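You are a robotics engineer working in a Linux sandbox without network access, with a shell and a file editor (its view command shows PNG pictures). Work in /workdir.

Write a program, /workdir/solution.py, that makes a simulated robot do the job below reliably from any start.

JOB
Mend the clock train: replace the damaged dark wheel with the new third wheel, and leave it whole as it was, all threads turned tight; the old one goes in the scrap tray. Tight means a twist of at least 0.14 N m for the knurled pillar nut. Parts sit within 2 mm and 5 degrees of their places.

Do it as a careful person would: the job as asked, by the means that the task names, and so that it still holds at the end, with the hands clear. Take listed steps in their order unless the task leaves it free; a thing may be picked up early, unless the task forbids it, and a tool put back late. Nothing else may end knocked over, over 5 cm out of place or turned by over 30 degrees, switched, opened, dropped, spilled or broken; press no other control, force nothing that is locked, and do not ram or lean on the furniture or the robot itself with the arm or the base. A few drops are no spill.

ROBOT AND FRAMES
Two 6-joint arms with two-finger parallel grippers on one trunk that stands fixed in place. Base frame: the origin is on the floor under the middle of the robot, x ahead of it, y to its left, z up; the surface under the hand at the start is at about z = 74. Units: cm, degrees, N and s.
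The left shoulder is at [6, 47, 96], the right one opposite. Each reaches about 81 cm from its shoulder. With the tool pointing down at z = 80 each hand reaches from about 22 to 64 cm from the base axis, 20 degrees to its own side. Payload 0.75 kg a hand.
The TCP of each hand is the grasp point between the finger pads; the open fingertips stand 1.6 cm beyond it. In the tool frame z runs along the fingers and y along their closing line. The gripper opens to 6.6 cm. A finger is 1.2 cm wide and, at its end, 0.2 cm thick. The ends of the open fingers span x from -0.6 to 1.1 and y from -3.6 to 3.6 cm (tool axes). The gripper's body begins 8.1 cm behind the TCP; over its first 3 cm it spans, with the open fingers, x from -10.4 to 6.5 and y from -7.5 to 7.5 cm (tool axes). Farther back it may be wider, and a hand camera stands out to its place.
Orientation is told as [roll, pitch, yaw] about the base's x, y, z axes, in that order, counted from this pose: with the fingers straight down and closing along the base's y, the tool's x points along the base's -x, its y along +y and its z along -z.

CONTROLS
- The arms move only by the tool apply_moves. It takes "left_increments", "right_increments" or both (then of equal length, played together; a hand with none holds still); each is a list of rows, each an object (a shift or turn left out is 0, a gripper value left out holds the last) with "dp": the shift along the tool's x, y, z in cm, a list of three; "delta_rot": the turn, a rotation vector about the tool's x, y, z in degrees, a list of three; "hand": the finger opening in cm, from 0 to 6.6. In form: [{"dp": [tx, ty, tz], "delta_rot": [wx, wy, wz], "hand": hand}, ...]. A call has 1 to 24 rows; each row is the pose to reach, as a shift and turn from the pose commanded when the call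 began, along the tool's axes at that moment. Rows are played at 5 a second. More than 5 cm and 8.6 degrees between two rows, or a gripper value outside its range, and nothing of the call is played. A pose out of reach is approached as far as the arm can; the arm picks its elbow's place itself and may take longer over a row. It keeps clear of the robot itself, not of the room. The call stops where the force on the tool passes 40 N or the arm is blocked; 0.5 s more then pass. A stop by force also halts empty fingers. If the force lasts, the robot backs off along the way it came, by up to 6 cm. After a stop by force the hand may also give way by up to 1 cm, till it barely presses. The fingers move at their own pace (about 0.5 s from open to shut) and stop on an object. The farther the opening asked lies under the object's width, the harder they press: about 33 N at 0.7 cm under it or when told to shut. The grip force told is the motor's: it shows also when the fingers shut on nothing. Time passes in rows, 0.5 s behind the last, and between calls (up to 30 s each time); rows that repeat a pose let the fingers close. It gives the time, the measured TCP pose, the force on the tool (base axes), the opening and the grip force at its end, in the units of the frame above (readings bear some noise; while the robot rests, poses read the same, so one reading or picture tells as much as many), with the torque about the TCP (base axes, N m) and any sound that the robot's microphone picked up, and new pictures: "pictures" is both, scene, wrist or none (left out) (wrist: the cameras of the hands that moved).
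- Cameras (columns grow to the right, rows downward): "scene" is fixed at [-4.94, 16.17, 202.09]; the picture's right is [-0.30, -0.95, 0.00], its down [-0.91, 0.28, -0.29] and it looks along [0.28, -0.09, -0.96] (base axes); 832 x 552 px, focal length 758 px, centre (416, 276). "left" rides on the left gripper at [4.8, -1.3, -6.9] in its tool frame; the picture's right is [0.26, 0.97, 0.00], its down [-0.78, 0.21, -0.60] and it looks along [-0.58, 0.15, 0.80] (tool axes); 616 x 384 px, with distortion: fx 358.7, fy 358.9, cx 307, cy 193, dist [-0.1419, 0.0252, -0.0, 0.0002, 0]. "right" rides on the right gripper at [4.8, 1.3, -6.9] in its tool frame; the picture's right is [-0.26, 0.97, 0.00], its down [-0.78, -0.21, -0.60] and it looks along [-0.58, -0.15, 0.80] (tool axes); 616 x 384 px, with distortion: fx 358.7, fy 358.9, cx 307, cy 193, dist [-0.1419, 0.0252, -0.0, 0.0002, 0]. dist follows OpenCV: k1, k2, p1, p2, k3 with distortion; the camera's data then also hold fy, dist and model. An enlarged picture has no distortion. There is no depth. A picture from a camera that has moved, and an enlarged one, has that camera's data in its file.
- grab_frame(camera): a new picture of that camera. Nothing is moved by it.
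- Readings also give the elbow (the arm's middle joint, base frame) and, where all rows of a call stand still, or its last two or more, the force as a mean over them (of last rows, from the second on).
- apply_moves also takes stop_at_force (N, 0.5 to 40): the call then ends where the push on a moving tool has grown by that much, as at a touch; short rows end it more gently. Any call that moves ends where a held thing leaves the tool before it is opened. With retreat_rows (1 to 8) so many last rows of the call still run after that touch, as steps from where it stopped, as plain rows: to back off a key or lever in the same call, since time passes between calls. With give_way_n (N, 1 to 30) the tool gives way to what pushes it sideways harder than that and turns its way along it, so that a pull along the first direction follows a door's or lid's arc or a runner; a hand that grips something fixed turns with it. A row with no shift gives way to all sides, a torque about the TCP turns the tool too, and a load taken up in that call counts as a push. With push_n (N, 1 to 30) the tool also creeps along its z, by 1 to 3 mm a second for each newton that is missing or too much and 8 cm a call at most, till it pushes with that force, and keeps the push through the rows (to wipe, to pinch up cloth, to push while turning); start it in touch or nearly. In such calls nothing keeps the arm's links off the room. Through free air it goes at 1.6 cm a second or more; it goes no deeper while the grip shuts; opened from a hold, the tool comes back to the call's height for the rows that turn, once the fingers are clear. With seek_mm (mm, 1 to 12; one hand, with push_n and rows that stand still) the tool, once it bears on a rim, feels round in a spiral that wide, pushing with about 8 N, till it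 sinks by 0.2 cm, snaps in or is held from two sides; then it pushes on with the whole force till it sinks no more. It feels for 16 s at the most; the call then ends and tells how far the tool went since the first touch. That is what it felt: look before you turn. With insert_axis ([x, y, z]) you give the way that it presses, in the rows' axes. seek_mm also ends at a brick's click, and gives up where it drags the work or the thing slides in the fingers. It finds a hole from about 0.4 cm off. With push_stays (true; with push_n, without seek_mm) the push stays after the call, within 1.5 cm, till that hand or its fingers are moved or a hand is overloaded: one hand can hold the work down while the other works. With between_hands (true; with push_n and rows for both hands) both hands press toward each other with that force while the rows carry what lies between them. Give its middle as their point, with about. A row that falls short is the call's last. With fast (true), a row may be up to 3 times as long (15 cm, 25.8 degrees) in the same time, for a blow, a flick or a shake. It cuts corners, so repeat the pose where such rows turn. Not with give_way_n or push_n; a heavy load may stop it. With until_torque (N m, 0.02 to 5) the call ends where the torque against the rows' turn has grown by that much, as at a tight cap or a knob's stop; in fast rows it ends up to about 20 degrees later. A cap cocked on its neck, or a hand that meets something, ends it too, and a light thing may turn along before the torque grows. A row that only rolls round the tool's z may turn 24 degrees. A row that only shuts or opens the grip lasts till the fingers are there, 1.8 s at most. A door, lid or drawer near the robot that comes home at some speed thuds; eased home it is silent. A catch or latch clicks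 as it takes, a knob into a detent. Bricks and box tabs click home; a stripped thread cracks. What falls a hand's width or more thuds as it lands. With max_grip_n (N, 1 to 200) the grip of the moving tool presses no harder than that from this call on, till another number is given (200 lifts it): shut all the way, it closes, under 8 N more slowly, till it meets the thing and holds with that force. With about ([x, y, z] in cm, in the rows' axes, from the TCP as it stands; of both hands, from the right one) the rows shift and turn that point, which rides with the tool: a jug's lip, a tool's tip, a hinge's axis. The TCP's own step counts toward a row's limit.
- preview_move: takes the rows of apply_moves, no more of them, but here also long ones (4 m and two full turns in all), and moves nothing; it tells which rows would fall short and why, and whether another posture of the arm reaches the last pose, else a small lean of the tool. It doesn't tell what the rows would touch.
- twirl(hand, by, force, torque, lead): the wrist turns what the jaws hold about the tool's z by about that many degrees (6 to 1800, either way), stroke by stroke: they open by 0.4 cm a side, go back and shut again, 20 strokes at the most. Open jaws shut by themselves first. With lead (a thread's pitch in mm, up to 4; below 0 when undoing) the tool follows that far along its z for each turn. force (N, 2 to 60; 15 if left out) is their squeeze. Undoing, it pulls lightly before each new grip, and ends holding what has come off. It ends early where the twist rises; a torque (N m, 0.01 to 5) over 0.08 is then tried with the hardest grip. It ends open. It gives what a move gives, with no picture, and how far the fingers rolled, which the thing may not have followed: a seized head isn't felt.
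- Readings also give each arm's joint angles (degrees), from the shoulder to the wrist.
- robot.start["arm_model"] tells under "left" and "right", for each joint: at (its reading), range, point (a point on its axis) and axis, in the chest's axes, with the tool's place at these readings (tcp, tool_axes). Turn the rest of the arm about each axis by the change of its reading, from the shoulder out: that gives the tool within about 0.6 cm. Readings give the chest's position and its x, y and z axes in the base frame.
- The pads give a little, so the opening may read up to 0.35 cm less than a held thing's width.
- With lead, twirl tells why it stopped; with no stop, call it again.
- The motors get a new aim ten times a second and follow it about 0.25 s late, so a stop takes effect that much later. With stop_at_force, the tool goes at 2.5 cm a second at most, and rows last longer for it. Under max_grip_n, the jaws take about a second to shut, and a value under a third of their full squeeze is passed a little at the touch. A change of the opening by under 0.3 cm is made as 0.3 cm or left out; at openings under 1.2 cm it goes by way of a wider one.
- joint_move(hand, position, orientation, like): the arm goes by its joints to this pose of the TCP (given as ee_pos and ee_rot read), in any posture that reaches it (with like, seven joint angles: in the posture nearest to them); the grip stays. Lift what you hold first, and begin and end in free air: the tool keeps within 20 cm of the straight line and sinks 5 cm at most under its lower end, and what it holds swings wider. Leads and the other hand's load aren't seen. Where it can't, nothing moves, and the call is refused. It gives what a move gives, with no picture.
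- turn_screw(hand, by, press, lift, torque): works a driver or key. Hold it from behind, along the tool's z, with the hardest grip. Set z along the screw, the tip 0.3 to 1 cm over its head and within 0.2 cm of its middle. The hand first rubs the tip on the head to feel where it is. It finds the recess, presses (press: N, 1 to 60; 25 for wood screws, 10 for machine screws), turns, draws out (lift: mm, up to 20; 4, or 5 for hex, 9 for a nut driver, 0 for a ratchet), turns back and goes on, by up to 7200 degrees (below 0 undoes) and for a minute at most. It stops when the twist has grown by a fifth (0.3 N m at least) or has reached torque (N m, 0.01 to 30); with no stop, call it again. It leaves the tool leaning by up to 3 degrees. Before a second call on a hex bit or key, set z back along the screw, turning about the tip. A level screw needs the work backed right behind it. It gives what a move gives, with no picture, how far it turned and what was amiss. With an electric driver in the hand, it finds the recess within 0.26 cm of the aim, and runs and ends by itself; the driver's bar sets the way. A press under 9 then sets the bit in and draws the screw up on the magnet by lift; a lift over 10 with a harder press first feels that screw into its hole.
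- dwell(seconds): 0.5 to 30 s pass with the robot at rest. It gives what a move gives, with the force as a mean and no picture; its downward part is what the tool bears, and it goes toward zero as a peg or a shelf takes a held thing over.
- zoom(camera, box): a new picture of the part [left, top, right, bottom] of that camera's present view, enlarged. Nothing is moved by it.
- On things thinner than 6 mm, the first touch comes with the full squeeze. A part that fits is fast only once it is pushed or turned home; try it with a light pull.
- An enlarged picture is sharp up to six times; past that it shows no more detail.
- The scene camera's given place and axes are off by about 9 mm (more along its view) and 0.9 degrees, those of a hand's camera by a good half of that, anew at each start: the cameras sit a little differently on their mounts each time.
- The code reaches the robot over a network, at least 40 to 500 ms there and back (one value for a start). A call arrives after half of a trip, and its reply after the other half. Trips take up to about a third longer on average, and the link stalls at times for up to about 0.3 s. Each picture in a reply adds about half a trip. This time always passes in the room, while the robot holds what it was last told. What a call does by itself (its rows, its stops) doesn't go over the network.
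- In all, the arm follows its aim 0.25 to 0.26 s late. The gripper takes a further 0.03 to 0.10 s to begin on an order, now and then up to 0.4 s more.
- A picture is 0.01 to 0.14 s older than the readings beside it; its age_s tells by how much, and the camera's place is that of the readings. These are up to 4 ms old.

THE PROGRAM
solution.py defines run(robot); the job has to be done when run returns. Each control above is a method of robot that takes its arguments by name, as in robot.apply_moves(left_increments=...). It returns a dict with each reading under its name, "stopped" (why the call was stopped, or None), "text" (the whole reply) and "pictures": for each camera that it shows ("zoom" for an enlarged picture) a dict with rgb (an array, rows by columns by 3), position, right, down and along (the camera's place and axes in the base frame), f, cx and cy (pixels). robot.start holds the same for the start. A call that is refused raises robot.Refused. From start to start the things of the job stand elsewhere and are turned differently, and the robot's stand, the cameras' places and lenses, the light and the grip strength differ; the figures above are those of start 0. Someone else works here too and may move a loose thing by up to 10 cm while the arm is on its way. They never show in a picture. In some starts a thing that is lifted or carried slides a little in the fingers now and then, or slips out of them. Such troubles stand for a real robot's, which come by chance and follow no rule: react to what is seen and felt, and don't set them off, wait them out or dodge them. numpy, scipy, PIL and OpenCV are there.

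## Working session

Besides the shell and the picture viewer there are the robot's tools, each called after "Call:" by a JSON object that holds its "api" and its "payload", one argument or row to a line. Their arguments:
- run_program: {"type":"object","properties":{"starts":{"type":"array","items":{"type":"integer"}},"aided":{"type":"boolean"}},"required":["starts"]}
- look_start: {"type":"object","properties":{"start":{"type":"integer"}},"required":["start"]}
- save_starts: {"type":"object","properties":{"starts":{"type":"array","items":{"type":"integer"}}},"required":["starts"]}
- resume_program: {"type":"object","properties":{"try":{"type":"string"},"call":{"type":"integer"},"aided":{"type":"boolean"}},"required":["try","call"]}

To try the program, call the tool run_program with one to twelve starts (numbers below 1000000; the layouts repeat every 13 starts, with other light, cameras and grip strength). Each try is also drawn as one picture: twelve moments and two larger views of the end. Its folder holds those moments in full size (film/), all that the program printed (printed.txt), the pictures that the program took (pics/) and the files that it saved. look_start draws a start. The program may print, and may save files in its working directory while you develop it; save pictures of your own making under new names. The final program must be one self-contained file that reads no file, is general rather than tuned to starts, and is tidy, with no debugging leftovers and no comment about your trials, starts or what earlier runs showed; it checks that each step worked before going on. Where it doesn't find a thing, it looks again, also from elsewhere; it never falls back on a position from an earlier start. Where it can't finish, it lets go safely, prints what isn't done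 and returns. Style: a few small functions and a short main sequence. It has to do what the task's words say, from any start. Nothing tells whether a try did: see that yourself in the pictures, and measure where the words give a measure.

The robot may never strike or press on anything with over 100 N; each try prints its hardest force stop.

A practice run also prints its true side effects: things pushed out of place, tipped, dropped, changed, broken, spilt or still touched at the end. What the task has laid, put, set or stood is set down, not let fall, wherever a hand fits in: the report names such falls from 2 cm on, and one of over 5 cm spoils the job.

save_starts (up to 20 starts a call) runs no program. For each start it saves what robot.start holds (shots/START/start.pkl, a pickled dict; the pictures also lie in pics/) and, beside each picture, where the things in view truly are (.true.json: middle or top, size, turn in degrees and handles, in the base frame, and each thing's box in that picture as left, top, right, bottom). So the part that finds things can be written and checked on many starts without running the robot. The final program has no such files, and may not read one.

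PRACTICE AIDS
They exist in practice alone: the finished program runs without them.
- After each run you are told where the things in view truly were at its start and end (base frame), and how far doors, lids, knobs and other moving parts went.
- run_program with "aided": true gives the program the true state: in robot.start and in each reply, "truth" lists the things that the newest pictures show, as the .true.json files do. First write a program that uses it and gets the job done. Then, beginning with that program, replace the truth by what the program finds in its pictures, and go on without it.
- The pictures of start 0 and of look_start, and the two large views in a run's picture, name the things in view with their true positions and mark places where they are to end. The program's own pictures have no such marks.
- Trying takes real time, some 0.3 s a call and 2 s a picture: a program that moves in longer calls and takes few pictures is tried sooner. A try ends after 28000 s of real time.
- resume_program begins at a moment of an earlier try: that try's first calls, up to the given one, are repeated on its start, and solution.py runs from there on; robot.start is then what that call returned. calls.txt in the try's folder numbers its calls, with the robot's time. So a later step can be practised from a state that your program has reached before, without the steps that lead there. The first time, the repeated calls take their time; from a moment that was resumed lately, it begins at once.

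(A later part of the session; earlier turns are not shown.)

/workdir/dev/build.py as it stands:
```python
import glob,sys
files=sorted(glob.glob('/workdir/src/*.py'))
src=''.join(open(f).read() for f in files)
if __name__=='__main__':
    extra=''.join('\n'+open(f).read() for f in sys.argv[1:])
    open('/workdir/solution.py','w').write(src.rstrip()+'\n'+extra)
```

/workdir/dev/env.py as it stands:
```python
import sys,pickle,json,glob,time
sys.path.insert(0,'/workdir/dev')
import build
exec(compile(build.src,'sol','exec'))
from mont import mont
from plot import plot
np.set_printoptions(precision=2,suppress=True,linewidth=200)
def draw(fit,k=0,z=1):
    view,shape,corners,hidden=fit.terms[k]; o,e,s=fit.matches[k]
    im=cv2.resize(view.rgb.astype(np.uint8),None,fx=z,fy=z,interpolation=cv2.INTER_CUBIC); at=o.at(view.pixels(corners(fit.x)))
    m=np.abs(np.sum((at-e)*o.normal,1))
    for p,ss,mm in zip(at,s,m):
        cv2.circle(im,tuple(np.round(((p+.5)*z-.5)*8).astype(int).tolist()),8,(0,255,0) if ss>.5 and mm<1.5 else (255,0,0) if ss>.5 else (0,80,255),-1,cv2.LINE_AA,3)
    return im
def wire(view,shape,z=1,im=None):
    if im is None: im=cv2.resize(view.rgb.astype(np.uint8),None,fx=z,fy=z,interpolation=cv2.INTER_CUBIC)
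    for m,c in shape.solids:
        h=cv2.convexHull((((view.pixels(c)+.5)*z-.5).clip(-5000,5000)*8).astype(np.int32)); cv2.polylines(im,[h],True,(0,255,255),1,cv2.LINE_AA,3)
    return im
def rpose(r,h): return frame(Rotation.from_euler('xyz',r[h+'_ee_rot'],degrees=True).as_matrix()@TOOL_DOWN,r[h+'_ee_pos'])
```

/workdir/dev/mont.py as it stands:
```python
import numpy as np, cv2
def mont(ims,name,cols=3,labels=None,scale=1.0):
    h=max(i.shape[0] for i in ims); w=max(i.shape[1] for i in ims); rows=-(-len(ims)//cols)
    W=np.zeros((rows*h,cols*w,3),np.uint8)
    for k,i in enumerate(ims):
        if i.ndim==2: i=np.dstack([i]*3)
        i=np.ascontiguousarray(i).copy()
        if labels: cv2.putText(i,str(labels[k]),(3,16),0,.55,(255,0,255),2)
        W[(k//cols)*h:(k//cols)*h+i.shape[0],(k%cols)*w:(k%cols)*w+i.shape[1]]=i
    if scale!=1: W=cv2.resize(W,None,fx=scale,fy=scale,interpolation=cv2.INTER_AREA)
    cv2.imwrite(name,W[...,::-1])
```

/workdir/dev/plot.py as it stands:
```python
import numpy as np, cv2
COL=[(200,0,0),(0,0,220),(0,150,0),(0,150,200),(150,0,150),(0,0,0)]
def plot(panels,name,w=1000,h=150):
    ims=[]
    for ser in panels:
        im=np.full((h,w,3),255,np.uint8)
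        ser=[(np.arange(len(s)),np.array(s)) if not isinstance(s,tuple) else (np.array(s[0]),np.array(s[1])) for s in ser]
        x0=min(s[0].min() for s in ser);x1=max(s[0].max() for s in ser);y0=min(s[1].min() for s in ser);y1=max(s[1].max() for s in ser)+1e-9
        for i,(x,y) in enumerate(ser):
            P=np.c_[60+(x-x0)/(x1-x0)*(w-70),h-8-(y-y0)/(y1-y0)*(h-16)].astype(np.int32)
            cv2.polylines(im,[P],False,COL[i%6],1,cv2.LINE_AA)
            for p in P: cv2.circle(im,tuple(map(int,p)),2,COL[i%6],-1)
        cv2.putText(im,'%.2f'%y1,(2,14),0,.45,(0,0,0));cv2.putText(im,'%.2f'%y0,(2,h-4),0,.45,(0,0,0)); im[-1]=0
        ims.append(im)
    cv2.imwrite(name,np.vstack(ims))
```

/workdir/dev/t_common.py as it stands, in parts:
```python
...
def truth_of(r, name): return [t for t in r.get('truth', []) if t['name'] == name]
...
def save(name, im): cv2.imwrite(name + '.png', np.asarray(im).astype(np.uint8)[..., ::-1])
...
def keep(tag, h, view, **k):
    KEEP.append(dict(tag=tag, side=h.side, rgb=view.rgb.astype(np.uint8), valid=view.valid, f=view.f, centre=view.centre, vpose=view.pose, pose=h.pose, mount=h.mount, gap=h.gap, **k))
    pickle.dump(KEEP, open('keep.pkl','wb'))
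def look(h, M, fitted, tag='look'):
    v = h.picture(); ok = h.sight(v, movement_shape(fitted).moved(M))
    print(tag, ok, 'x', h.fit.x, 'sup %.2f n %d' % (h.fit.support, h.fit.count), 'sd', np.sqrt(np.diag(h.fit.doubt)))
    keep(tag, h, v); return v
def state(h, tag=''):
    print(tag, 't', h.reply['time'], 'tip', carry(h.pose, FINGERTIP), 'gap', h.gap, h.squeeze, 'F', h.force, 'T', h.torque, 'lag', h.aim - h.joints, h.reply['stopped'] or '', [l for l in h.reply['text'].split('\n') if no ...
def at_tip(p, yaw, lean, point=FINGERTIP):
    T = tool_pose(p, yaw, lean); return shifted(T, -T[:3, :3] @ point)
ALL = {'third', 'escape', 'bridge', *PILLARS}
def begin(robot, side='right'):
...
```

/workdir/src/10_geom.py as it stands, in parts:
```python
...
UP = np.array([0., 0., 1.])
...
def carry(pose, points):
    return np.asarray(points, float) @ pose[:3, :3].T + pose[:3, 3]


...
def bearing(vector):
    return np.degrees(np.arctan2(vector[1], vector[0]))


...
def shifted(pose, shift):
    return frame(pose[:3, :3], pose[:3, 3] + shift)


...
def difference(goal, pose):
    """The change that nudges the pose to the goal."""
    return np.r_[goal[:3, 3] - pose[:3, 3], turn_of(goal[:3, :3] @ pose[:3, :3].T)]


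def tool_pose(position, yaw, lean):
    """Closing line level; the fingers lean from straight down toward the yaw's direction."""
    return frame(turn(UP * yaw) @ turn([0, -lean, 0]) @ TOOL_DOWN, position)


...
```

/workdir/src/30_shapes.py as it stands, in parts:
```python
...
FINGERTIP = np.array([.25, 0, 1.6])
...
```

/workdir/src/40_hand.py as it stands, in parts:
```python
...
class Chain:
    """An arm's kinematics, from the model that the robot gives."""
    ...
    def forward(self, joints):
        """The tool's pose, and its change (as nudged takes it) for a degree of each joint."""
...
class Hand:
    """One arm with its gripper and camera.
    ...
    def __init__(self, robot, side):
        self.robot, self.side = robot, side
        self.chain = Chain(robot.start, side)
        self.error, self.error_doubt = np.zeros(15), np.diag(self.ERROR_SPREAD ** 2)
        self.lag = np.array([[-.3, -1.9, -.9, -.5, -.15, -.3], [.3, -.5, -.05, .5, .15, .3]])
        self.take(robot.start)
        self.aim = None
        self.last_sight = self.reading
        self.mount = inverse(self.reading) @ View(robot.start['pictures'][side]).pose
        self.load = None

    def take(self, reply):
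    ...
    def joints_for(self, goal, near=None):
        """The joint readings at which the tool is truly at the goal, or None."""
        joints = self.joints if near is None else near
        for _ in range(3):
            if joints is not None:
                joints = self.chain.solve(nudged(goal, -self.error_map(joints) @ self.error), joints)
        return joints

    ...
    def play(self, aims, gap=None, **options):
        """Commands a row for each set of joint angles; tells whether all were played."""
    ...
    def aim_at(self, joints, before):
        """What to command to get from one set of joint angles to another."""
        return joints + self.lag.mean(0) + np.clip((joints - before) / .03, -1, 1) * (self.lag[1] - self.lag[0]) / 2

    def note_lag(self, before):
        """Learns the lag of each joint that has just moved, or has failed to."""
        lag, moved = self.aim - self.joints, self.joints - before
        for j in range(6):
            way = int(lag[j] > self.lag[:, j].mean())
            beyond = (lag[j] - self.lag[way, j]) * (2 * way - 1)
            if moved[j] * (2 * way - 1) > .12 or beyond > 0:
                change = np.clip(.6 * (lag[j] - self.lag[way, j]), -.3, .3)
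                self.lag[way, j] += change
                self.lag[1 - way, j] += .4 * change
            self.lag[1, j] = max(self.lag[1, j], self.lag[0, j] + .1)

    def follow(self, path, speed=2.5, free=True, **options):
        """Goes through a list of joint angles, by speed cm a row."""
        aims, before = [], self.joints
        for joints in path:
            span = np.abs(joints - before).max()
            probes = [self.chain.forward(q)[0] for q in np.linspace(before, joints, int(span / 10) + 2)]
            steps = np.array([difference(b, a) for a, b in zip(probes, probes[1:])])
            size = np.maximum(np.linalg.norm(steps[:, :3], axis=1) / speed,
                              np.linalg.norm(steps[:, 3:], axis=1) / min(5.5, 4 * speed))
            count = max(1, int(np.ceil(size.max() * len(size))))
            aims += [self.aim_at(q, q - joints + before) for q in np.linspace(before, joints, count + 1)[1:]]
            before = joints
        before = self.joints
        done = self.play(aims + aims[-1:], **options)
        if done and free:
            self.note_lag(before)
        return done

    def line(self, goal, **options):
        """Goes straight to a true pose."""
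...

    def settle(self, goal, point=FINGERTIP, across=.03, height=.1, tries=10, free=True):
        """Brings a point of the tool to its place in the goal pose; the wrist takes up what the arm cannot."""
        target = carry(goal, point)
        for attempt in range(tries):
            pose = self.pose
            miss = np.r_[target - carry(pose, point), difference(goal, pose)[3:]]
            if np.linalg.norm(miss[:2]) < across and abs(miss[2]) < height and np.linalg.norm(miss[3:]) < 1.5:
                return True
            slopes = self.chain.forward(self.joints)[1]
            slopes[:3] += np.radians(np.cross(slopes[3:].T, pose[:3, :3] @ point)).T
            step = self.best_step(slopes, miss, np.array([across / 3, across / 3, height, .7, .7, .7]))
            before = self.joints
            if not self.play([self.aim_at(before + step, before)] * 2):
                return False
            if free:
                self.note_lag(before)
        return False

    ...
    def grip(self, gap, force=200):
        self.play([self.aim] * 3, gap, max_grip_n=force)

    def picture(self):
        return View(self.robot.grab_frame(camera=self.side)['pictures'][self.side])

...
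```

View /workdir/pics/j.png

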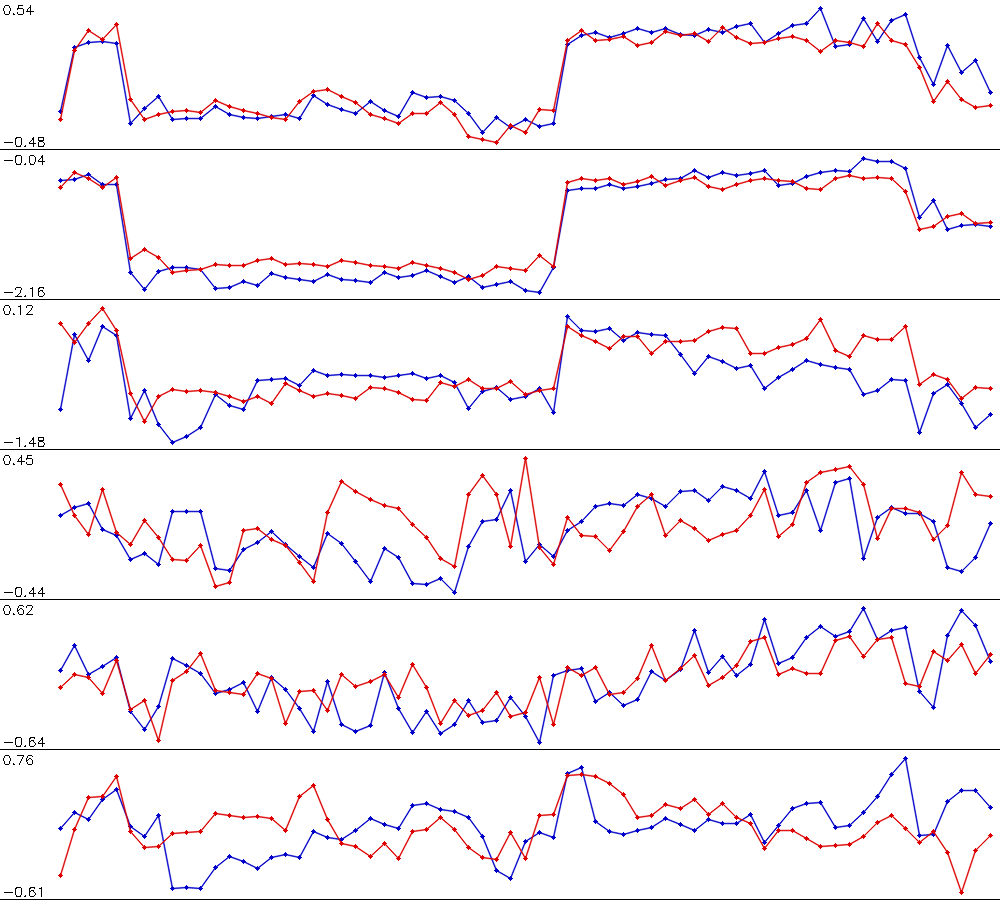

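```bash
cd /workdir; cat > dev/an2.py <<'EOF'
exec(open('/workdir/dev/env.py').read())
pan=[[] for j in range(6)]
for s in (2,5):
    L=pickle.load(open(f'runs/007_start{s}/L.pkl','rb')); c=Chain(pickle.load(open(f'shots/{s}/start.pkl','rb')),'right')
    print(L[0][2])
    D=np.array([difference(c.forward(l[2])[0],c.forward(l[1])[0]) for l in L])
    for a,b in ((12,36),(37,61)): print(np.diff(D[a:b],axis=0).std(0)/1.41)
    print(D[8:11])
    for j in range(6): pan[j].append(np.r_[D[11:36,j]-D[11:36,j].mean(),D[36:61,j]-D[36:61,j].mean()])
plot(pan,'pics/j.png',h=110)
EOF
python3 dev/an2.py
```

```text
[38.67 29.09 78.26 -0.57 52.59 -0.39]
[0.05 0.04 0.08 0.13 0.21 0.08]
[0.05 0.04 0.07 0.13 0.16 0.12]
[[-0.79 -0.29 -2.61 -1.87  2.49 -0.21]
 [-0.78 -0.29 -2.57 -1.87  2.49 -0.21]
 [-0.76 -0.27 -2.55 -1.87  2.49 -0.21]]
[49.68 19.42 94.11 -0.77 46.51  0.1 ]
[0.04 0.05 0.07 0.18 0.14 0.06]
[0.04 0.04 0.05 0.1  0.13 0.07]
[[-0.6  -0.29 -2.14 -1.98  1.95  0.14]
 [-0.58 -0.28 -2.11 -1.91  1.89  0.14]
 [-0.53 -0.24 -2.07 -1.82  1.68  0.21]]
```

View /workdir/pics/j.png

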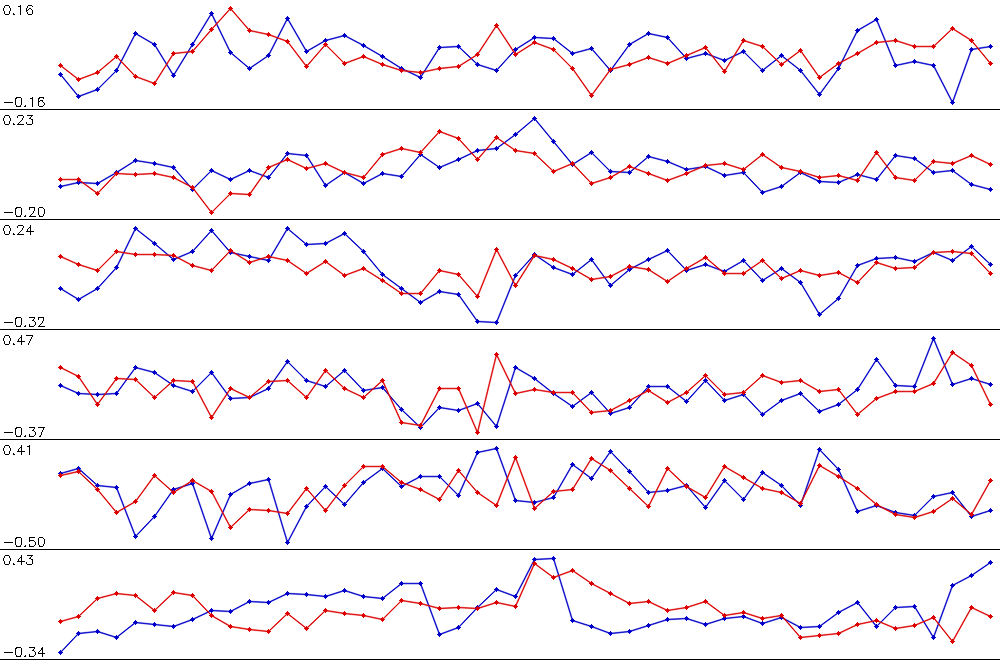

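```bash
cd /workdir
python3 - <<'EOF'
import re
s=open('src/40_hand.py').read()
a=s.index('    def note_lag'); b=s.index('    def follow')
s=s[:a]+'''    def note_lag(self, before, ways):
        """Learns from the joints that were to move in free air, each up (1) or down (-1)."""
        for j in np.flatnonzero(ways):
            edge = int(ways[j] > 0)
            change = self.aim[j] - self.joints[j] - self.lag[edge, j]
            if (self.joints[j] - before[j]) * ways[j] > .1 or change * ways[j] > 0 or j > 2:
                self.lag[edge, j] += .35 * np.clip(change, -.6, .6)
                self.lag[1 - edge, j] += (.35 if j > 2 else .15) * np.clip(change, -.6, .6)

'''+s[b:]
s=s.replace('''        before = self.joints
        done = self.play(aims + aims[-1:], **options)
        if done and free:
            self.note_lag(before)
''','''        before = self.joints
        last_leg = path[-1] - ([before] + list(path))[-2]
        done = self.play(aims + aims[-1:], **options)
        if done and free:
            self.note_lag(before, np.sign(last_leg) * (np.abs(last_leg) > .3))
''')
s=s.replace("self.note_lag(before)\n        return False","self.note_lag(before, np.sign(step))\n        return False")
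s=s.replace("[[-.3, -1.9, -.9, -.5, -.15, -.3], [.3, -.5, -.05, .5, .15, .3]]","[[-.29, -1.8, -.85, -.1, -.08, -.25], [.29, -.45, -.15, .1, .08, .25]]")
s=s.replace("across=.03, height=.1","across=.06, height=.12").replace("[self.aim_at(before + step, before)] * 2","[self.aim_at(before + step, before)]")
open('src/40_hand.py','w').write(s)
EOF
cat > dev/t3.py <<'EOF'
def nuts(robot):
    r = robot.grab_frame(camera='scene')
    print('   truth', [(t['centre'], t['yaw'], t['tilt']) for t in truth_of(r, 'knurled pillar nut')])
def run(robot):
    M, h = begin(robot)
    P = np.array([.1, 0, 1.6])
    p = carry(M, [8.7, 0, 8.35]); az = bearing(p - h.chain.shoulder)
    G = at_tip(p, az, 0, P); h.follow([h.joints_for(shifted(G, UP * 2))], gap=4); look(h, M, ALL)
    h.line(G, speed=1); print(h.settle(G, P)); look(h, M, ALL); print(h.settle(G, P)); state(h, 'at nut')
    h.grip(0); state(h, 'grip'); save('grip', h.picture().rgb)
    for i in range(10):
        h.take(robot.twirl(hand='right', by=-180, force=30, lead=-1.0)); state(h, 'twirl'); print(h.joints); nuts(robot)
        if h.gap < 2.5: break
    save('end', h.picture().rgb)
EOF
python3 dev/build.py dev/t_common.py dev/t3.py
```

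```text
(no output)
```

Call:
{"api": "run_program", "payload": {
  "starts": [5],
  "aided": true
}}

```text
start 5: the program ran to its end; ended at 291 s after 43 calls; force stops 0; side effects: none; picture: runs/008_start5/film.png
truly, at the start (base frame, cm): spring barrel middle [38.5, -1.8, 78.9], turned -90.0 degrees; centre wheel middle [38.5, -5.5, 78.9], turned -90.0 degrees; third wheel middle [33.7, 23.4, 75.7], turned 78.0 degrees; escape wheel middle [38.5, -11.6, 78.9], turned -90.0 degrees; train bridge middle [38.5, -6.0, 81.8], turned -90.0 degrees; knurled pillar nut middle [38.5, 2.7, 82.7], turned -90.0 degrees; knurled pillar nut middle [38.5, -14.7, 82.7], turned -90.0 degrees; damaged dark wheel middle [38.5, -8.8, 78.9], turned -90.0 degrees; scrap top [35.5, -26.5, 74.4], turned -90.0 degrees; wheel block middle [36.0, 13.0, 75.0], turned -90.0 degrees; scrap tray middle [35.5, -26.5, 75.2], turned -90.0 degrees; sweep hand middle [25.5, 33.5, 76.1], turned -90.0 degrees; long clock hand middle [25.9, 39.0, 76.0], turned -90.0 degrees; leaflet middle [65.5, -8.2, 87.3], turned -99.0 degrees; hands board middle [25.7, 43.0, 75.0], turned -90.0 degrees; short clock hand middle [25.0, 44.5, 76.0], turned -90.0 degrees
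truly, at the end (base frame, cm): spring barrel middle [38.5, -1.8, 78.9], turned -90.0 degrees; centre wheel middle [38.5, -5.5, 78.9], turned -90.0 degrees; third wheel middle [33.7, 23.4, 75.7], turned 78.0 degrees; escape wheel middle [38.5, -11.6, 78.9], turned -90.0 degrees; train bridge middle [38.5, -6.0, 81.8], turned -90.0 degrees; knurled pillar nut middle [38.5, 2.7, 82.7], turned -90.0 degrees; knurled pillar nut middle [38.5, -14.7, 83.2], turned -112.0 degrees; damaged dark wheel middle [38.5, -8.8, 78.9], turned -90.0 degrees; scrap top [35.5, -26.5, 74.4], turned -90.0 degrees; scrap tray middle [35.5, -26.5, 75.2], turned -90.0 degrees; wheel block middle [36.0, 13.0, 75.0], turned -90.0 degrees; leaflet middle [65.5, -8.2, 87.3], turned -99.0 degrees; sweep hand middle [25.5, 33.5, 76.1], turned -90.0 degrees; long clock hand middle [25.9, 39.0, 76.0], turned -90.0 degrees; hands board middle [25.7, 43.0, 75.0], turned -90.0 degrees; short clock hand middle [25.0, 44.5, 76.0], turned -90.0 degrees
 -0.46 -1.1  -0.67]  ['fingers rolled: -180.0', 'strokes: 3']
[45.73 29.01 91.09 -1.61 58.83 -0.67]
   truth [([38.5, 2.7, 82.7], -90.0, 0), ([38.5, -14.7, 82.8], -107.0, 0)]
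twirl t 107.8 tip [ 38.05 -15.01  82.47] gap 5.24 0.1 F [0.3 0.3 0.4] T [ 0.    0.   -0.03] lag [ 0.01 -0.15 -1.11 -0.23 -0.86 -0.19]  ['fingers rolled: -180.0', 'strokes: 3']
[45.83 28.97 91.64 -1.85 58.59 -1.15]
   truth [([38.5, 2.7, 82.7], -90.0, 0), ([38.5, -14.7, 82.8], 74.0, 0)]
twirl t 130.9 tip [ 38.01 -15.04  82.34] gap 3.23 0.1 F [ 1.1  1.5 -1. ] T [-0.05  0.02 -0.03] lag [-0.05 -0.61 -0.62 -0.09 -1.55 -1.8 ]  ['fingers rolled: -180.0', 'strokes: 3']
[45.89 29.42 91.15 -1.98 59.28  0.46]
   truth [([38.5, 2.7, 82.7], -90.0, 0), ([38.5, -14.7, 82.9], -108.0, 0)]
twirl t 154.3 tip [ 37.98 -15.05  82.38] gap 3.23 0.0 F [-0.7  0.2 -0.1] T [ 0.02 -0.06 -0.04] lag [-0.09 -1.05  0.23 -0.   -2.77 -2.45]  ['fingers rolled: -180.0', 'strokes: 3']
[45.93 29.87 90.3  -2.07 60.5   1.11]
   truth [([38.5, 2.7, 82.7], -90.0, 0), ([38.5, -14.7, 82.9], 71.0, 0)]
twirl t 177.4 tip [ 38.14 -14.95  82.4 ] gap 3.23 0.1 F [-0.1 -0.8  0.4] T [-0.02  0.   -0.01] lag [-0.17 -1.5   1.07  0.31 -3.41 -3.87]  ['fingers rolled: -180.0', 'strokes: 3']
[46.01 30.32 89.46 -2.38 61.14  2.52]
   truth [([38.5, 2.7, 82.7], -90.0, 0), ([38.5, -14.7, 83.0], -110.0, 0)]
twirl t 200.0 tip [ 38.06 -14.98  82.45] gap 3.25 0.1 F [-0.1  0.5  0.5] T [ 0.02 -0.09  0.05] lag [-0.33 -1.49  1.15  0.6  -3.77 -5.35]  ['fingers rolled: -180.0', 'strokes: 3']
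[46.17 30.31 89.38 -2.67 61.5   4.01]
   truth [([38.5, 2.7, 82.7], -90.0, 0), ([38.5, -14.7, 83.0], 70.0, 0)]
twirl t 227.8 tip [ 38.15 -14.91  82.57] gap 5.25 0.0 F [ 0.1  0.1 -0.5] T [ 0.01 -0.03 -0.02] lag [-0.48 -1.76  1.88  0.98 -4.53 -7.05]  ['fingers rolled: -180.0', 'strokes: 3']
[46.32 30.58 88.65 -3.05 62.26  5.71]
   truth [([38.5, 2.7, 82.7], -90.0, 0), ([38.5, -14.7, 83.1], -112.0, 0)]
twirl t 255.8 tip [ 38.17 -14.9   82.73] gap 5.25 0.1 F [-0.1 -0.5  0.3] T [-0.03 -0.04  0.  ] lag [-0.5  -1.98  2.58  1.08 -5.51 -8.86]  ['fingers rolled: -180.0', 'strokes: 3']
[46.34 30.8  87.95 -3.15 63.25  7.52]
   truth [([38.5, 2.7, 82.7], -90.0, 0), ([38.5, -14.7, 83.1], 67.0, 0)]
twirl t 290.3 tip [ 38.18 -14.93  82.61] gap 6.59 0.1 F [ 0.9  2.1 -0.2] T [-0.01  0.03 -0.01] lag [-0.38 -1.91  2.2   0.87 -4.94 -5.98]  ['fingers rolled: -180.0', 'strokes: 3']
[46.22 30.72 88.34 -2.94 62.68  4.64]
   truth [([38.5, 2.7, 82.7], -90.0, 0), ([38.5, -14.7, 83.2], -112.0, 0)]
```

```bash
cd /workdir; cat runs/008_start5/printed.txt | cut -c1-420 | head -16
```

```text
mount True [ 4.83  1.5  -6.57]
look True x [-0.22 -0.33  0.01  0.13  2.5  -3.  ] sup 0.79 n 386 sd [0.06 0.05 0.03 0.15 0.18 0.09]
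look True x [ 0.08 -0.   -0.13 -0.09  0.31  0.22] sup 0.91 n 272 sd [0.05 0.05 0.04 0.24 0.25 0.07]
True
look True x [ 0.06  0.02  0.07  0.04  0.07 -0.34] sup 0.94 n 272 sd [0.03 0.05 0.03 0.31 0.18 0.07]
True
at nut t 20.3 tip [ 38.35 -14.84  82.34] gap 4.0 0.1 F [-2.6 -2.7 -0.1] T [ 0.   -0.05  0.02] lag [-0.01 -0.4  -0.96  0.1  -0.05 -0.01]  
grip t 21.9 tip [ 38.36 -14.82  82.34] gap 2.1 21.5 F [-3.4 -3.4  0.6] T [-0.01 -0.11 -0.03] lag [-0.02 -0.49 -0.8   0.11 -0.22 -0.12]  
twirl t 45.8 tip [ 38.34 -14.74  82.54] gap 3.36 0.1 F [-0.1  0.1  0. ] T [-0.01 -0.03 -0.02] lag [ 0.09 -0.38 -0.57 -0.36 -0.58 -0.15]  ['fingers rolled: -180.0', 'strokes: 3']
[45.75 29.19 91.1  -1.71 58.32 -1.19]
   truth [([38.5, 2.7, 82.7], -90.0, 0), ([38.5, -14.7, 82.7], 74.0, 0)]
twirl t 79.6 tip [ 38.23 -14.83  82.69] gap 6.57 0.0 F [0.  0.8 0.6] T [ 0.   -0.05 -0.06] lag [ 0.11 -0.19 -0.56 -0.46 -1.1  -0.67]  ['fingers rolled: -180.0', 'strokes: 3']
[45.73 29.01 91.09 -1.61 58.83 -0.67]
   truth [([38.5, 2.7, 82.7], -90.0, 0), ([38.5, -14.7, 82.8], -107.0, 0)]
twirl t 107.8 tip [ 38.05 -15.01  82.47] gap 5.24 0.1 F [0.3 0.3 0.4] T [ 0.    0.   -0.03] lag [ 0.01 -0.15 -1.11 -0.23 -0.86 -0.19]  ['fingers rolled: -180.0', 'strokes: 3']
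[45.83 28.97 91.64 -1.85 58.59 -1.15]
```

```bash
cd /workdir
cat >> dev/t_common.py <<'EOF'
class Count:
    def __init__(s, robot, n=0): s.__dict__.update(r=robot, n=n, start=robot.start, Refused=robot.Refused)
    def __getattr__(s, k):
        f = getattr(s.r, k)
        def g(**kw):
            s.n += 1; r = f(**kw); s.last = r; return r
        return g
class Pk(pickle.Pickler):
    def persistent_id(s, o):
        if isinstance(o, Count): return 'robot'
        if isinstance(o, Fit): return 'none'
        if isinstance(o, type) and o.__name__ in globals() and globals()[o.__name__] is o and o.__module__ == Hand.__module__: return 'cls:' + o.__name__
def checkpoint(robot, name, obj):
    with open(name + '.ck', 'wb') as f: Pk(f).dump((robot.n, obj))
    print('CHECKPOINT', name, 'call', robot.n)
def restore(robot, path):
    class U(pickle.Unpickler):
        def persistent_load(s, i): return robot if i == 'robot' else None if i == 'none' else globals()[i[4:]]
    robot.n, obj = U(open('/workdir/runs/' + path + '.ck', 'rb')).load(); return obj
def tr(h, *names):
    r = h.robot.last
    print('   truth', [(t['name'][:6], t['centre'], t['yaw'], t['tilt']) for t in r.get('truth', []) if any(n in t['name'] for n in names) and 'centre' in t])
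EOF
cat > dev/t4.py <<'EOF'
def swing(h, p, lean, y0, y1, P, step, rise=0):
    n = int(np.ceil(abs(y1 - y0) / step)); path = [h.joints]
    for k in range(n + 1):
        path.append(h.joints_for(at_tip(p + UP * rise * k / n, y0 + (y1 - y0) * k / n, lean, P), path[-1]))
    return path[1:]
def aims_of(h, path): return [h.aim_at(b, b - (b - a) * (np.abs(b - a) > .12)) for a, b in zip(path, path[1:])]
def unscrew(h, M, x, fitted, lean, half, maxn):
    P = np.array([0, 0, 1.6]) if lean == 0 else np.array([.25, 0, 1.25])
    p = carry(M, [x, 0, 8.45 if lean == 0 else 8.9]); az = bearing(p - h.chain.shoulder)
    if h.gap != 3.4:
        G = at_tip(p, az, lean, P); h.follow([h.joints_for(shifted(G, UP * 2))], gap=3.4); look(h, M, fitted)
        h.line(G, speed=1); h.settle(G, P, across=.1)
    step = 24 if lean == 0 else 12
    bias = np.zeros(3); at = az; turned = 0
    for i in range(maxn):
        p1 = p + UP * min(turned / 3600, .9)
        path = swing(h, p1 + bias, lean, at, az - half, P, step)
        h.play([path[0] + h.lag.mean(0)], fast=True); h.play([h.aim], 3.4)
        A = aims_of(h, path); h.play(A + A[-1:], 3.4, fast=True)
        e = p1 - carry(h.pose, P); bias += .5 * e
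        path = swing(h, p1 + bias, lean, az - half, az + half, P, step, half / 1800)
        A = aims_of(h, path); up = h.joints_for(at_tip(p1 + bias + UP * .8, az + half, lean, P), path[-1])
        h.play([h.aim] * 2 + A + [h.aim_at(up, path[-1])] * 2, 0, fast=True); at = az + half; turned += 2 * half
        print(i, 'open err', -e, 'end', carry(h.pose, P) - p, h.gap, h.force, h.torque, h.reply['time'], h.reply['stopped'])
        if i % 2: h.robot.grab_frame(camera=h.side); tr(h, 'nut')
        if carry(h.pose, P)[2] - p1[2] > .55: print('free'); return True
def park(h, M, xy, z, P=FINGERTIP):
    h.line(shifted(h.pose, UP * 3), speed=1); keep('held', h, h.picture())
    p = carry(M, [*xy, z]); az = bearing(p - h.chain.shoulder); G = at_tip(p, az, 0)
    h.follow([h.joints_for(shifted(G, UP * 11))]); h.line(shifted(G, UP * 1)); h.line(shifted(G, UP * -.1), speed=.3); state(h, 'down'); h.grip(3.6)
    h.line(shifted(G, UP * 4)); keep('parked', h, h.picture()); tr(h, 'nut'); h.line(shifted(G, UP * 11))
def run(robot):
    robot = Count(robot); M, h = begin(robot)
    unscrew(h, M, 8.7, ALL, 0, 160, 14); park(h, M, (13, -11), .6)
    checkpoint(robot, 'nut1', (M, h))
    unscrew(h, M, -8.7, ALL - {8.7}, 35, 50, 4)
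    h.grip(3.5); h.line(shifted(h.pose, UP * 3))
    h.follow([h.joints_for(tool_pose([35, -25, 95], 0, 0))])
    M, g = begin(robot, 'left')
    unscrew(g, M, -8.7, ALL - {8.7}, 0, 160, 14); park(g, M, (-12, -9), .6)
    g.follow([g.joints_for(tool_pose([30, 25, 95], 0, 0))])
    checkpoint(robot, 'nut2', (M, h, g))
EOF
python3 dev/build.py dev/t_common.py dev/t4.py
```

```text
(no output)
```

Call:
{"api": "run_program", "payload": {
  "starts": [5],
  "aided": true
}}

```text
start 5: the program ran to its end; ended at 413 s after 195 calls; force stops 0; side effects: none; picture: runs/009_start5/film.png
truly, at the start (base frame, cm): spring barrel middle [38.5, -1.8, 78.9], turned -90.0 degrees; centre wheel middle [38.5, -5.5, 78.9], turned -90.0 degrees; third wheel middle [33.7, 23.4, 75.7], turned 78.0 degrees; escape wheel middle [38.5, -11.6, 78.9], turned -90.0 degrees; train bridge middle [38.5, -6.0, 81.8], turned -90.0 degrees; knurled pillar nut middle [38.5, 2.7, 82.7], turned -90.0 degrees; knurled pillar nut middle [38.5, -14.7, 82.7], turned -90.0 degrees; damaged dark wheel middle [38.5, -8.8, 78.9], turned -90.0 degrees; scrap top [35.5, -26.5, 74.4], turned -90.0 degrees; wheel block middle [36.0, 13.0, 75.0], turned -90.0 degrees; scrap tray middle [35.5, -26.5, 75.2], turned -90.0 degrees; sweep hand middle [25.5, 33.5, 76.1], turned -90.0 degrees; long clock hand middle [25.9, 39.0, 76.0], turned -90.0 degrees; leaflet middle [65.5, -8.2, 87.3], turned -99.0 degrees; hands board middle [25.7, 43.0, 75.0], turned -90.0 degrees; short clock hand middle [25.0, 44.5, 76.0], turned -90.0 degrees
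truly, at the end (base frame, cm): spring barrel middle [38.5, -1.8, 78.9], turned -90.0 degrees; centre wheel middle [38.5, -5.5, 78.9], turned -90.0 degrees; third wheel middle [33.7, 23.4, 75.7], turned 78.0 degrees; escape wheel middle [38.5, -11.6, 78.9], turned -90.0 degrees; train bridge middle [38.5, -6.0, 81.8], turned -90.0 degrees; knurled pillar nut middle [29.7, 5.7, 74.7], turned -64.0 degrees; knurled pillar nut middle [22.6, -17.4, 74.7], turned -78.0 degrees; damaged dark wheel middle [38.5, -8.8, 78.9], turned -90.0 degrees; scrap top [35.4, -26.8, 74.4], turned -88.0 degrees; scrap tray middle [35.4, -26.8, 75.2], turned -88.0 degrees; sweep hand middle [25.5, 33.5, 76.1], turned -90.0 degrees; wheel block middle [36.0, 13.0, 75.0], turned -90.0 degrees; long clock hand middle [25.9, 39.0, 76.0], turned -90.0 degrees; hands board middle [25.7, 43.0, 75.0], turned -90.0 degrees; short clock hand middle [25.0, 44.5, 76.0], turned -90.0 degrees; glazed clock bezel middle [42.0, 44.5, 74.7], turned -90.0 degrees
  0.07  0.29] sup 0.91 n 235 sd [0.06 0.05 0.04 0.29 0.34 0.12]
0 open err [-0.02 -0.11  0.03] end [-0.05  0.04  0.19] 2.04 [  2.   -0.2 -12.7] [-0.05 -0.07  0.01] 251.1 None
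1 open err [ 0.04 -0.05  0.06] end [-0.04 -0.08  0.22] 2.07 [ 3.5 -5.2 -9.9] [-0.12 -0.06 -0.06] 261.7 None
   truth [('knurle', [38.5, 2.7, 83.0], -142.0, 0), ('knurle', [22.6, -17.4, 74.7], -78.0, 0)]
2 open err [-0.12  0.05 -0.04] end [-0.06  0.07  0.26] 2.1 [  1.   -1.4 -11.5] [-0.06 -0.11 -0.07] 272.5 None
3 open err [ 0.05 -0.13  0.1 ] end [-0.03 -0.09  0.44] 2.04 [  2.9  -3.  -10.8] [-0.19 -0.08 -0.07] 282.9 None
   truth [('knurle', [38.5, 2.7, 83.2], 136.0, 0), ('knurle', [22.6, -17.4, 74.7], -78.0, 0)]
4 open err [-0.01 -0.08  0.1 ] end [-0.06  0.01  0.68] 2.09 [ -0.1  -0.5 -10.9] [-0.14 -0.06 -0.1 ] 293.8 None
5 open err [-0.03 -0.08  0.06] end [-0.14  0.07  0.99] 2.09 [ 0.3 -1.9 -2.8] [-0.07 -0.03 -0.04] 304.3 None
   truth [('knurle', [38.4, 2.8, 83.7], 56.0, 0), ('knurle', [22.6, -17.4, 74.7], -78.0, 0)]
6 open err [-0.04  0.06  0.16] end [-0.06  0.05  0.9 ] 2.04 [-0.2  0.7 -2.3] [-0.01 -0.02 -0.02] 315.2 None
7 open err [ 0.1  -0.09  0.22] end [-0.09 -0.04  1.08] 2.04 [ 1.7 -2.9 -0.7] [-0.05 -0.02 -0.04] 325.7 None
   truth [('knurle', [38.4, 2.8, 83.6], -20.0, 0), ('knurle', [22.6, -17.4, 74.7], -78.0, 0)]
8 open err [-0.01 -0.    0.17] end [-0.1   0.09  1.12] 2.1 [-0.7  1.9 -1.9] [-0.02 -0.02 -0.05] 336.7 None
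9 open err [ 0.1  -0.12 -0.09] end [-0.19  0.12  1.1 ] 2.04 [ 0.6 -1.6 -2.6] [-0.05  0.01 -0.04] 347.1 None
   truth [('knurle', [38.3, 3.0, 83.7], -99.0, 1), ('knurle', [22.6, -17.4, 74.7], -78.0, 0)]
10 open err [-0.02 -0.02  0.08] end [-0.1   0.16  1.27] 2.04 [-0.7  0.5 -2. ] [-0.04 -0.01 -0.06] 358.0 None
11 open err [-0.05  0.04 -0.01] end [-0.05  0.12  1.  ] 2.1 [ 0.8 -1.4 -2.5] [-0.09 -0.07 -0.04] 368.5 None
   truth [('knurle', [38.5, 2.7, 83.4], -177.0, 0), ('knurle', [22.6, -17.4, 74.7], -78.0, 0)]
12 open err [ 0.02 -0.   -0.03] end [-0.09  0.07  1.15] 2.04 [ 1.6 -1.8 -2.3] [-0.07  0.   -0.04] 379.3 None
13 open err [-0.07 -0.01 -0.02] end [-0.11  0.17  1.14] 2.07 [ 0.8 -1.6 -2.4] [-0.07 -0.03 -0.03] 389.9 None
   truth [('knurle', [38.4, 2.8, 83.6], 102.0, 1), ('knurle', [22.6, -17.4, 74.7], -78.0, 0)]
down t 404.5 tip [29.56  5.89 74.7 ] gap 2.06 22.2 F [-2.8  3.8  4.3] T [0.06 0.05 0.06] lag [ 0.39 -0.29 -0.81  0.09 -0.05 -0.54]  
   truth [('knurle', [29.7, 5.7, 74.7], -64.0, 0), ('knurle', [22.6, -17.4, 74.7], -78.0, 0)]
CHECKPOINT nut2 call 195
```

```bash
cd /workdir; cat runs/009_start5/printed.txt | cut -c1-200 | head -42
```

```text
mount True [ 4.83  1.5  -6.58]
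look True x [-0.25 -0.32 -0.07  0.04  2.45 -2.93] sup 0.86 n 410 sd [0.06 0.06 0.04 0.16 0.18 0.09]
look True x [ 0.2   0.03 -0.05 -0.15  0.32 -0.17] sup 0.92 n 291 sd [0.04 0.03 0.04 0.17 0.21 0.07]
0 open err [0.12 0.08 0.01] end [ 0.   -0.    0.16] 2.04 [  3.    2.4 -11.3] [ 0.11 -0.15 -0.06] 18.1 None
1 open err [0.12 0.04 0.07] end [0.03 0.02 0.22] 2.1 [  3.7   5.3 -11.2] [ 0.12 -0.13 -0.06] 28.5 None
   truth [('knurle', [38.5, 2.7, 82.7], -90.0, 0), ('knurle', [38.5, -14.7, 82.9], -169.0, 0)]
2 open err [-0.08 -0.03  0.01] end [-0.1  -0.04  0.38] 2.04 [ 1.4  1.7 -9.5] [ 0.1  -0.09 -0.02] 39.5 None
3 open err [0.11 0.17 0.1 ] end [0.07 0.01 0.55] 2.04 [  4.2   5.4 -10.1] [ 0.12 -0.17 -0.05] 50.1 None
   truth [('knurle', [38.5, 2.7, 82.7], -90.0, 0), ('knurle', [38.5, -14.7, 83.0], 109.0, 0)]
4 open err [-0.04 -0.09  0.17] end [-0.12 -0.06  0.69] 2.1 [  0.5   1.5 -12.6] [ 0.12 -0.11 -0.02] 60.7 None
5 open err [0.01 0.12 0.14] end [0.01 0.   0.71] 2.04 [  1.3   2.  -10.8] [ 0.13 -0.09 -0.05] 71.3 None
   truth [('knurle', [38.5, 2.7, 82.7], -90.0, 0), ('knurle', [38.5, -14.7, 83.2], 25.0, 0)]
6 open err [ 0.02 -0.01  0.09] end [-0.14 -0.17  1.  ] 2.09 [-0.2  1.3 -2.1] [ 0.04  0.01 -0.03] 82.2 None
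7 open err [0.09 0.03 0.27] end [-0.02 -0.07  1.09] 2.04 [ 0.9  1.4 -0.9] [-0.01  0.02 -0.05] 93.0 None
   truth [('knurle', [38.5, 2.7, 82.7], -90.0, 0), ('knurle', [38.5, -14.7, 83.6], -63.0, 1)]
8 open err [ 0.03 -0.04  0.05] end [-0.19 -0.2   1.01] 0.0 [ 0.1 -0.2 -1.9] [ 0.05 -0.01 -0.01] 103.8 None
9 open err [0.1  0.01 0.04] end [-0.15 -0.15  1.14] 0.0 [ 0.2  0.3 -1.1] [ 0.07 -0.05 -0.03] 114.3 None
   truth [('knurle', [38.5, 2.7, 82.7], -90.0, 0), ('knurle', [22.6, -17.4, 74.7], -78.0, 0)]
10 open err [0.1  0.03 0.05] end [-0.27 -0.27  1.16] 0.0 [-0.7  0.8 -2.2] [ 0.03 -0.05 -0.03] 125.2 None
11 open err [-0.08  0.01  0.02] end [-0.3  -0.25  1.11] 0.0 [ 0.8  0.2 -1.7] [ 0.01 -0.07 -0.03] 135.7 None
   truth [('knurle', [38.5, 2.7, 82.7], -90.0, 0), ('knurle', [22.6, -17.4, 74.7], -78.0, 0)]
12 open err [-0.02  0.03 -0.02] end [-0.2  -0.2   1.29] 0.0 [ 0.3  0.2 -2.9] [ 0.04 -0.02 -0.01] 146.7 None
13 open err [-0.02  0.07  0.03] end [-0.2  -0.21  1.25] 0.0 [-0.4  0.5 -2.5] [ 0.05 -0.08  0.01] 157.1 None
   truth [('knurle', [38.5, 2.7, 82.7], -90.0, 0), ('knurle', [22.6, -17.4, 74.7], -78.0, 0)]
down t 171.3 tip [ 27.59 -18.92  74.63] gap 0.0 17.7 F [-1.2 -2.5  1.9] T [-0.01  0.04  0.02] lag [ 0.18 -0.03 -0.82  0.44 -0.15 -0.44]  
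   truth [('knurle', [38.5, 2.7, 82.7], -90.0, 0), ('knurle', [22.6, -17.4, 74.7], -78.0, 0)]
CHECKPOINT nut1 call 81
look False x [ 0.03  0.    0.14  0.19 -0.14 -0.26] sup 0.58 n 32 sd [0.08 0.04 0.09 0.55 0.7  0.47]
0 open err [-0.16  0.07 -0.05] end [-0.16 -0.11  0.21] 2.06 [ -1.8   1.1 -10.7] [ 0.04 -0.05 -0.11] 195.4 None
1 open err [0.08 0.03 0.02] end [-0.17 -0.05  0.33] 2.06 [ -0.9   2.9 -10.5] [ 0.08 -0.04 -0.09] 203.9 None
   truth [('knurle', [38.5, 2.7, 82.7], 107.0, 0), ('knurle', [22.6, -17.4, 74.7], -78.0, 0)]
2 open err [-0.08  0.08  0.12] end [-0.16 -0.09  0.39] 2.06 [-0.7  1.7 -9.5] [ 0.07 -0.07 -0.05] 212.8 None
3 open err [ 0.05 -0.01 -0.1 ] end [-0.16 -0.06  0.37] 2.09 [ -1.1   2.3 -10.6] [ 0.09 -0.06 -0.1 ] 221.3 None
   truth [('knurle', [38.5, 2.7, 82.8], -59.0, 0), ('knurle', [22.6, -17.4, 74.7], -78.0, 0)]
mount True [ 4.54 -1.35 -7.04]
look True x [ 0.04  0.36  0.01 -0.36  1.66  5.96] sup 0.79 n 417 sd [0.05 0.05 0.04 0.15 0.15 0.09]
look True x [ 0.01 -0.02 -0.07  0.03  0.07  0.29] sup 0.91 n 235 sd [0.06 0.05 0.04 0.29 0.34 0.12]
0 open err [-0.02 -0.11  0.03] end [-0.05  0.04  0.19] 2.04 [  2.   -0.2 -12.7] [-0.05 -0.07  0.01] 251.1 None
1 open err [ 0.04 -0.05  0.06] end [-0.04 -0.08  0.22] 2.07 [ 3.5 -5.2 -9.9] [-0.12 -0.06 -0.06] 261.7 None
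   truth [('knurle', [38.5, 2.7, 83.0], -142.0, 0), ('knurle', [22.6, -17.4, 74.7], -78.0, 0)]
2 open err [-0.12  0.05 -0.04] end [-0.06  0.07  0.26] 2.1 [  1.   -1.4 -11.5] [-0.06 -0.11 -0.07] 272.5 None
3 open err [ 0.05 -0.13  0.1 ] end [-0.03 -0.09  0.44] 2.04 [  2.9  -3.  -10.8] [-0.19 -0.08 -0.07] 282.9 None
```

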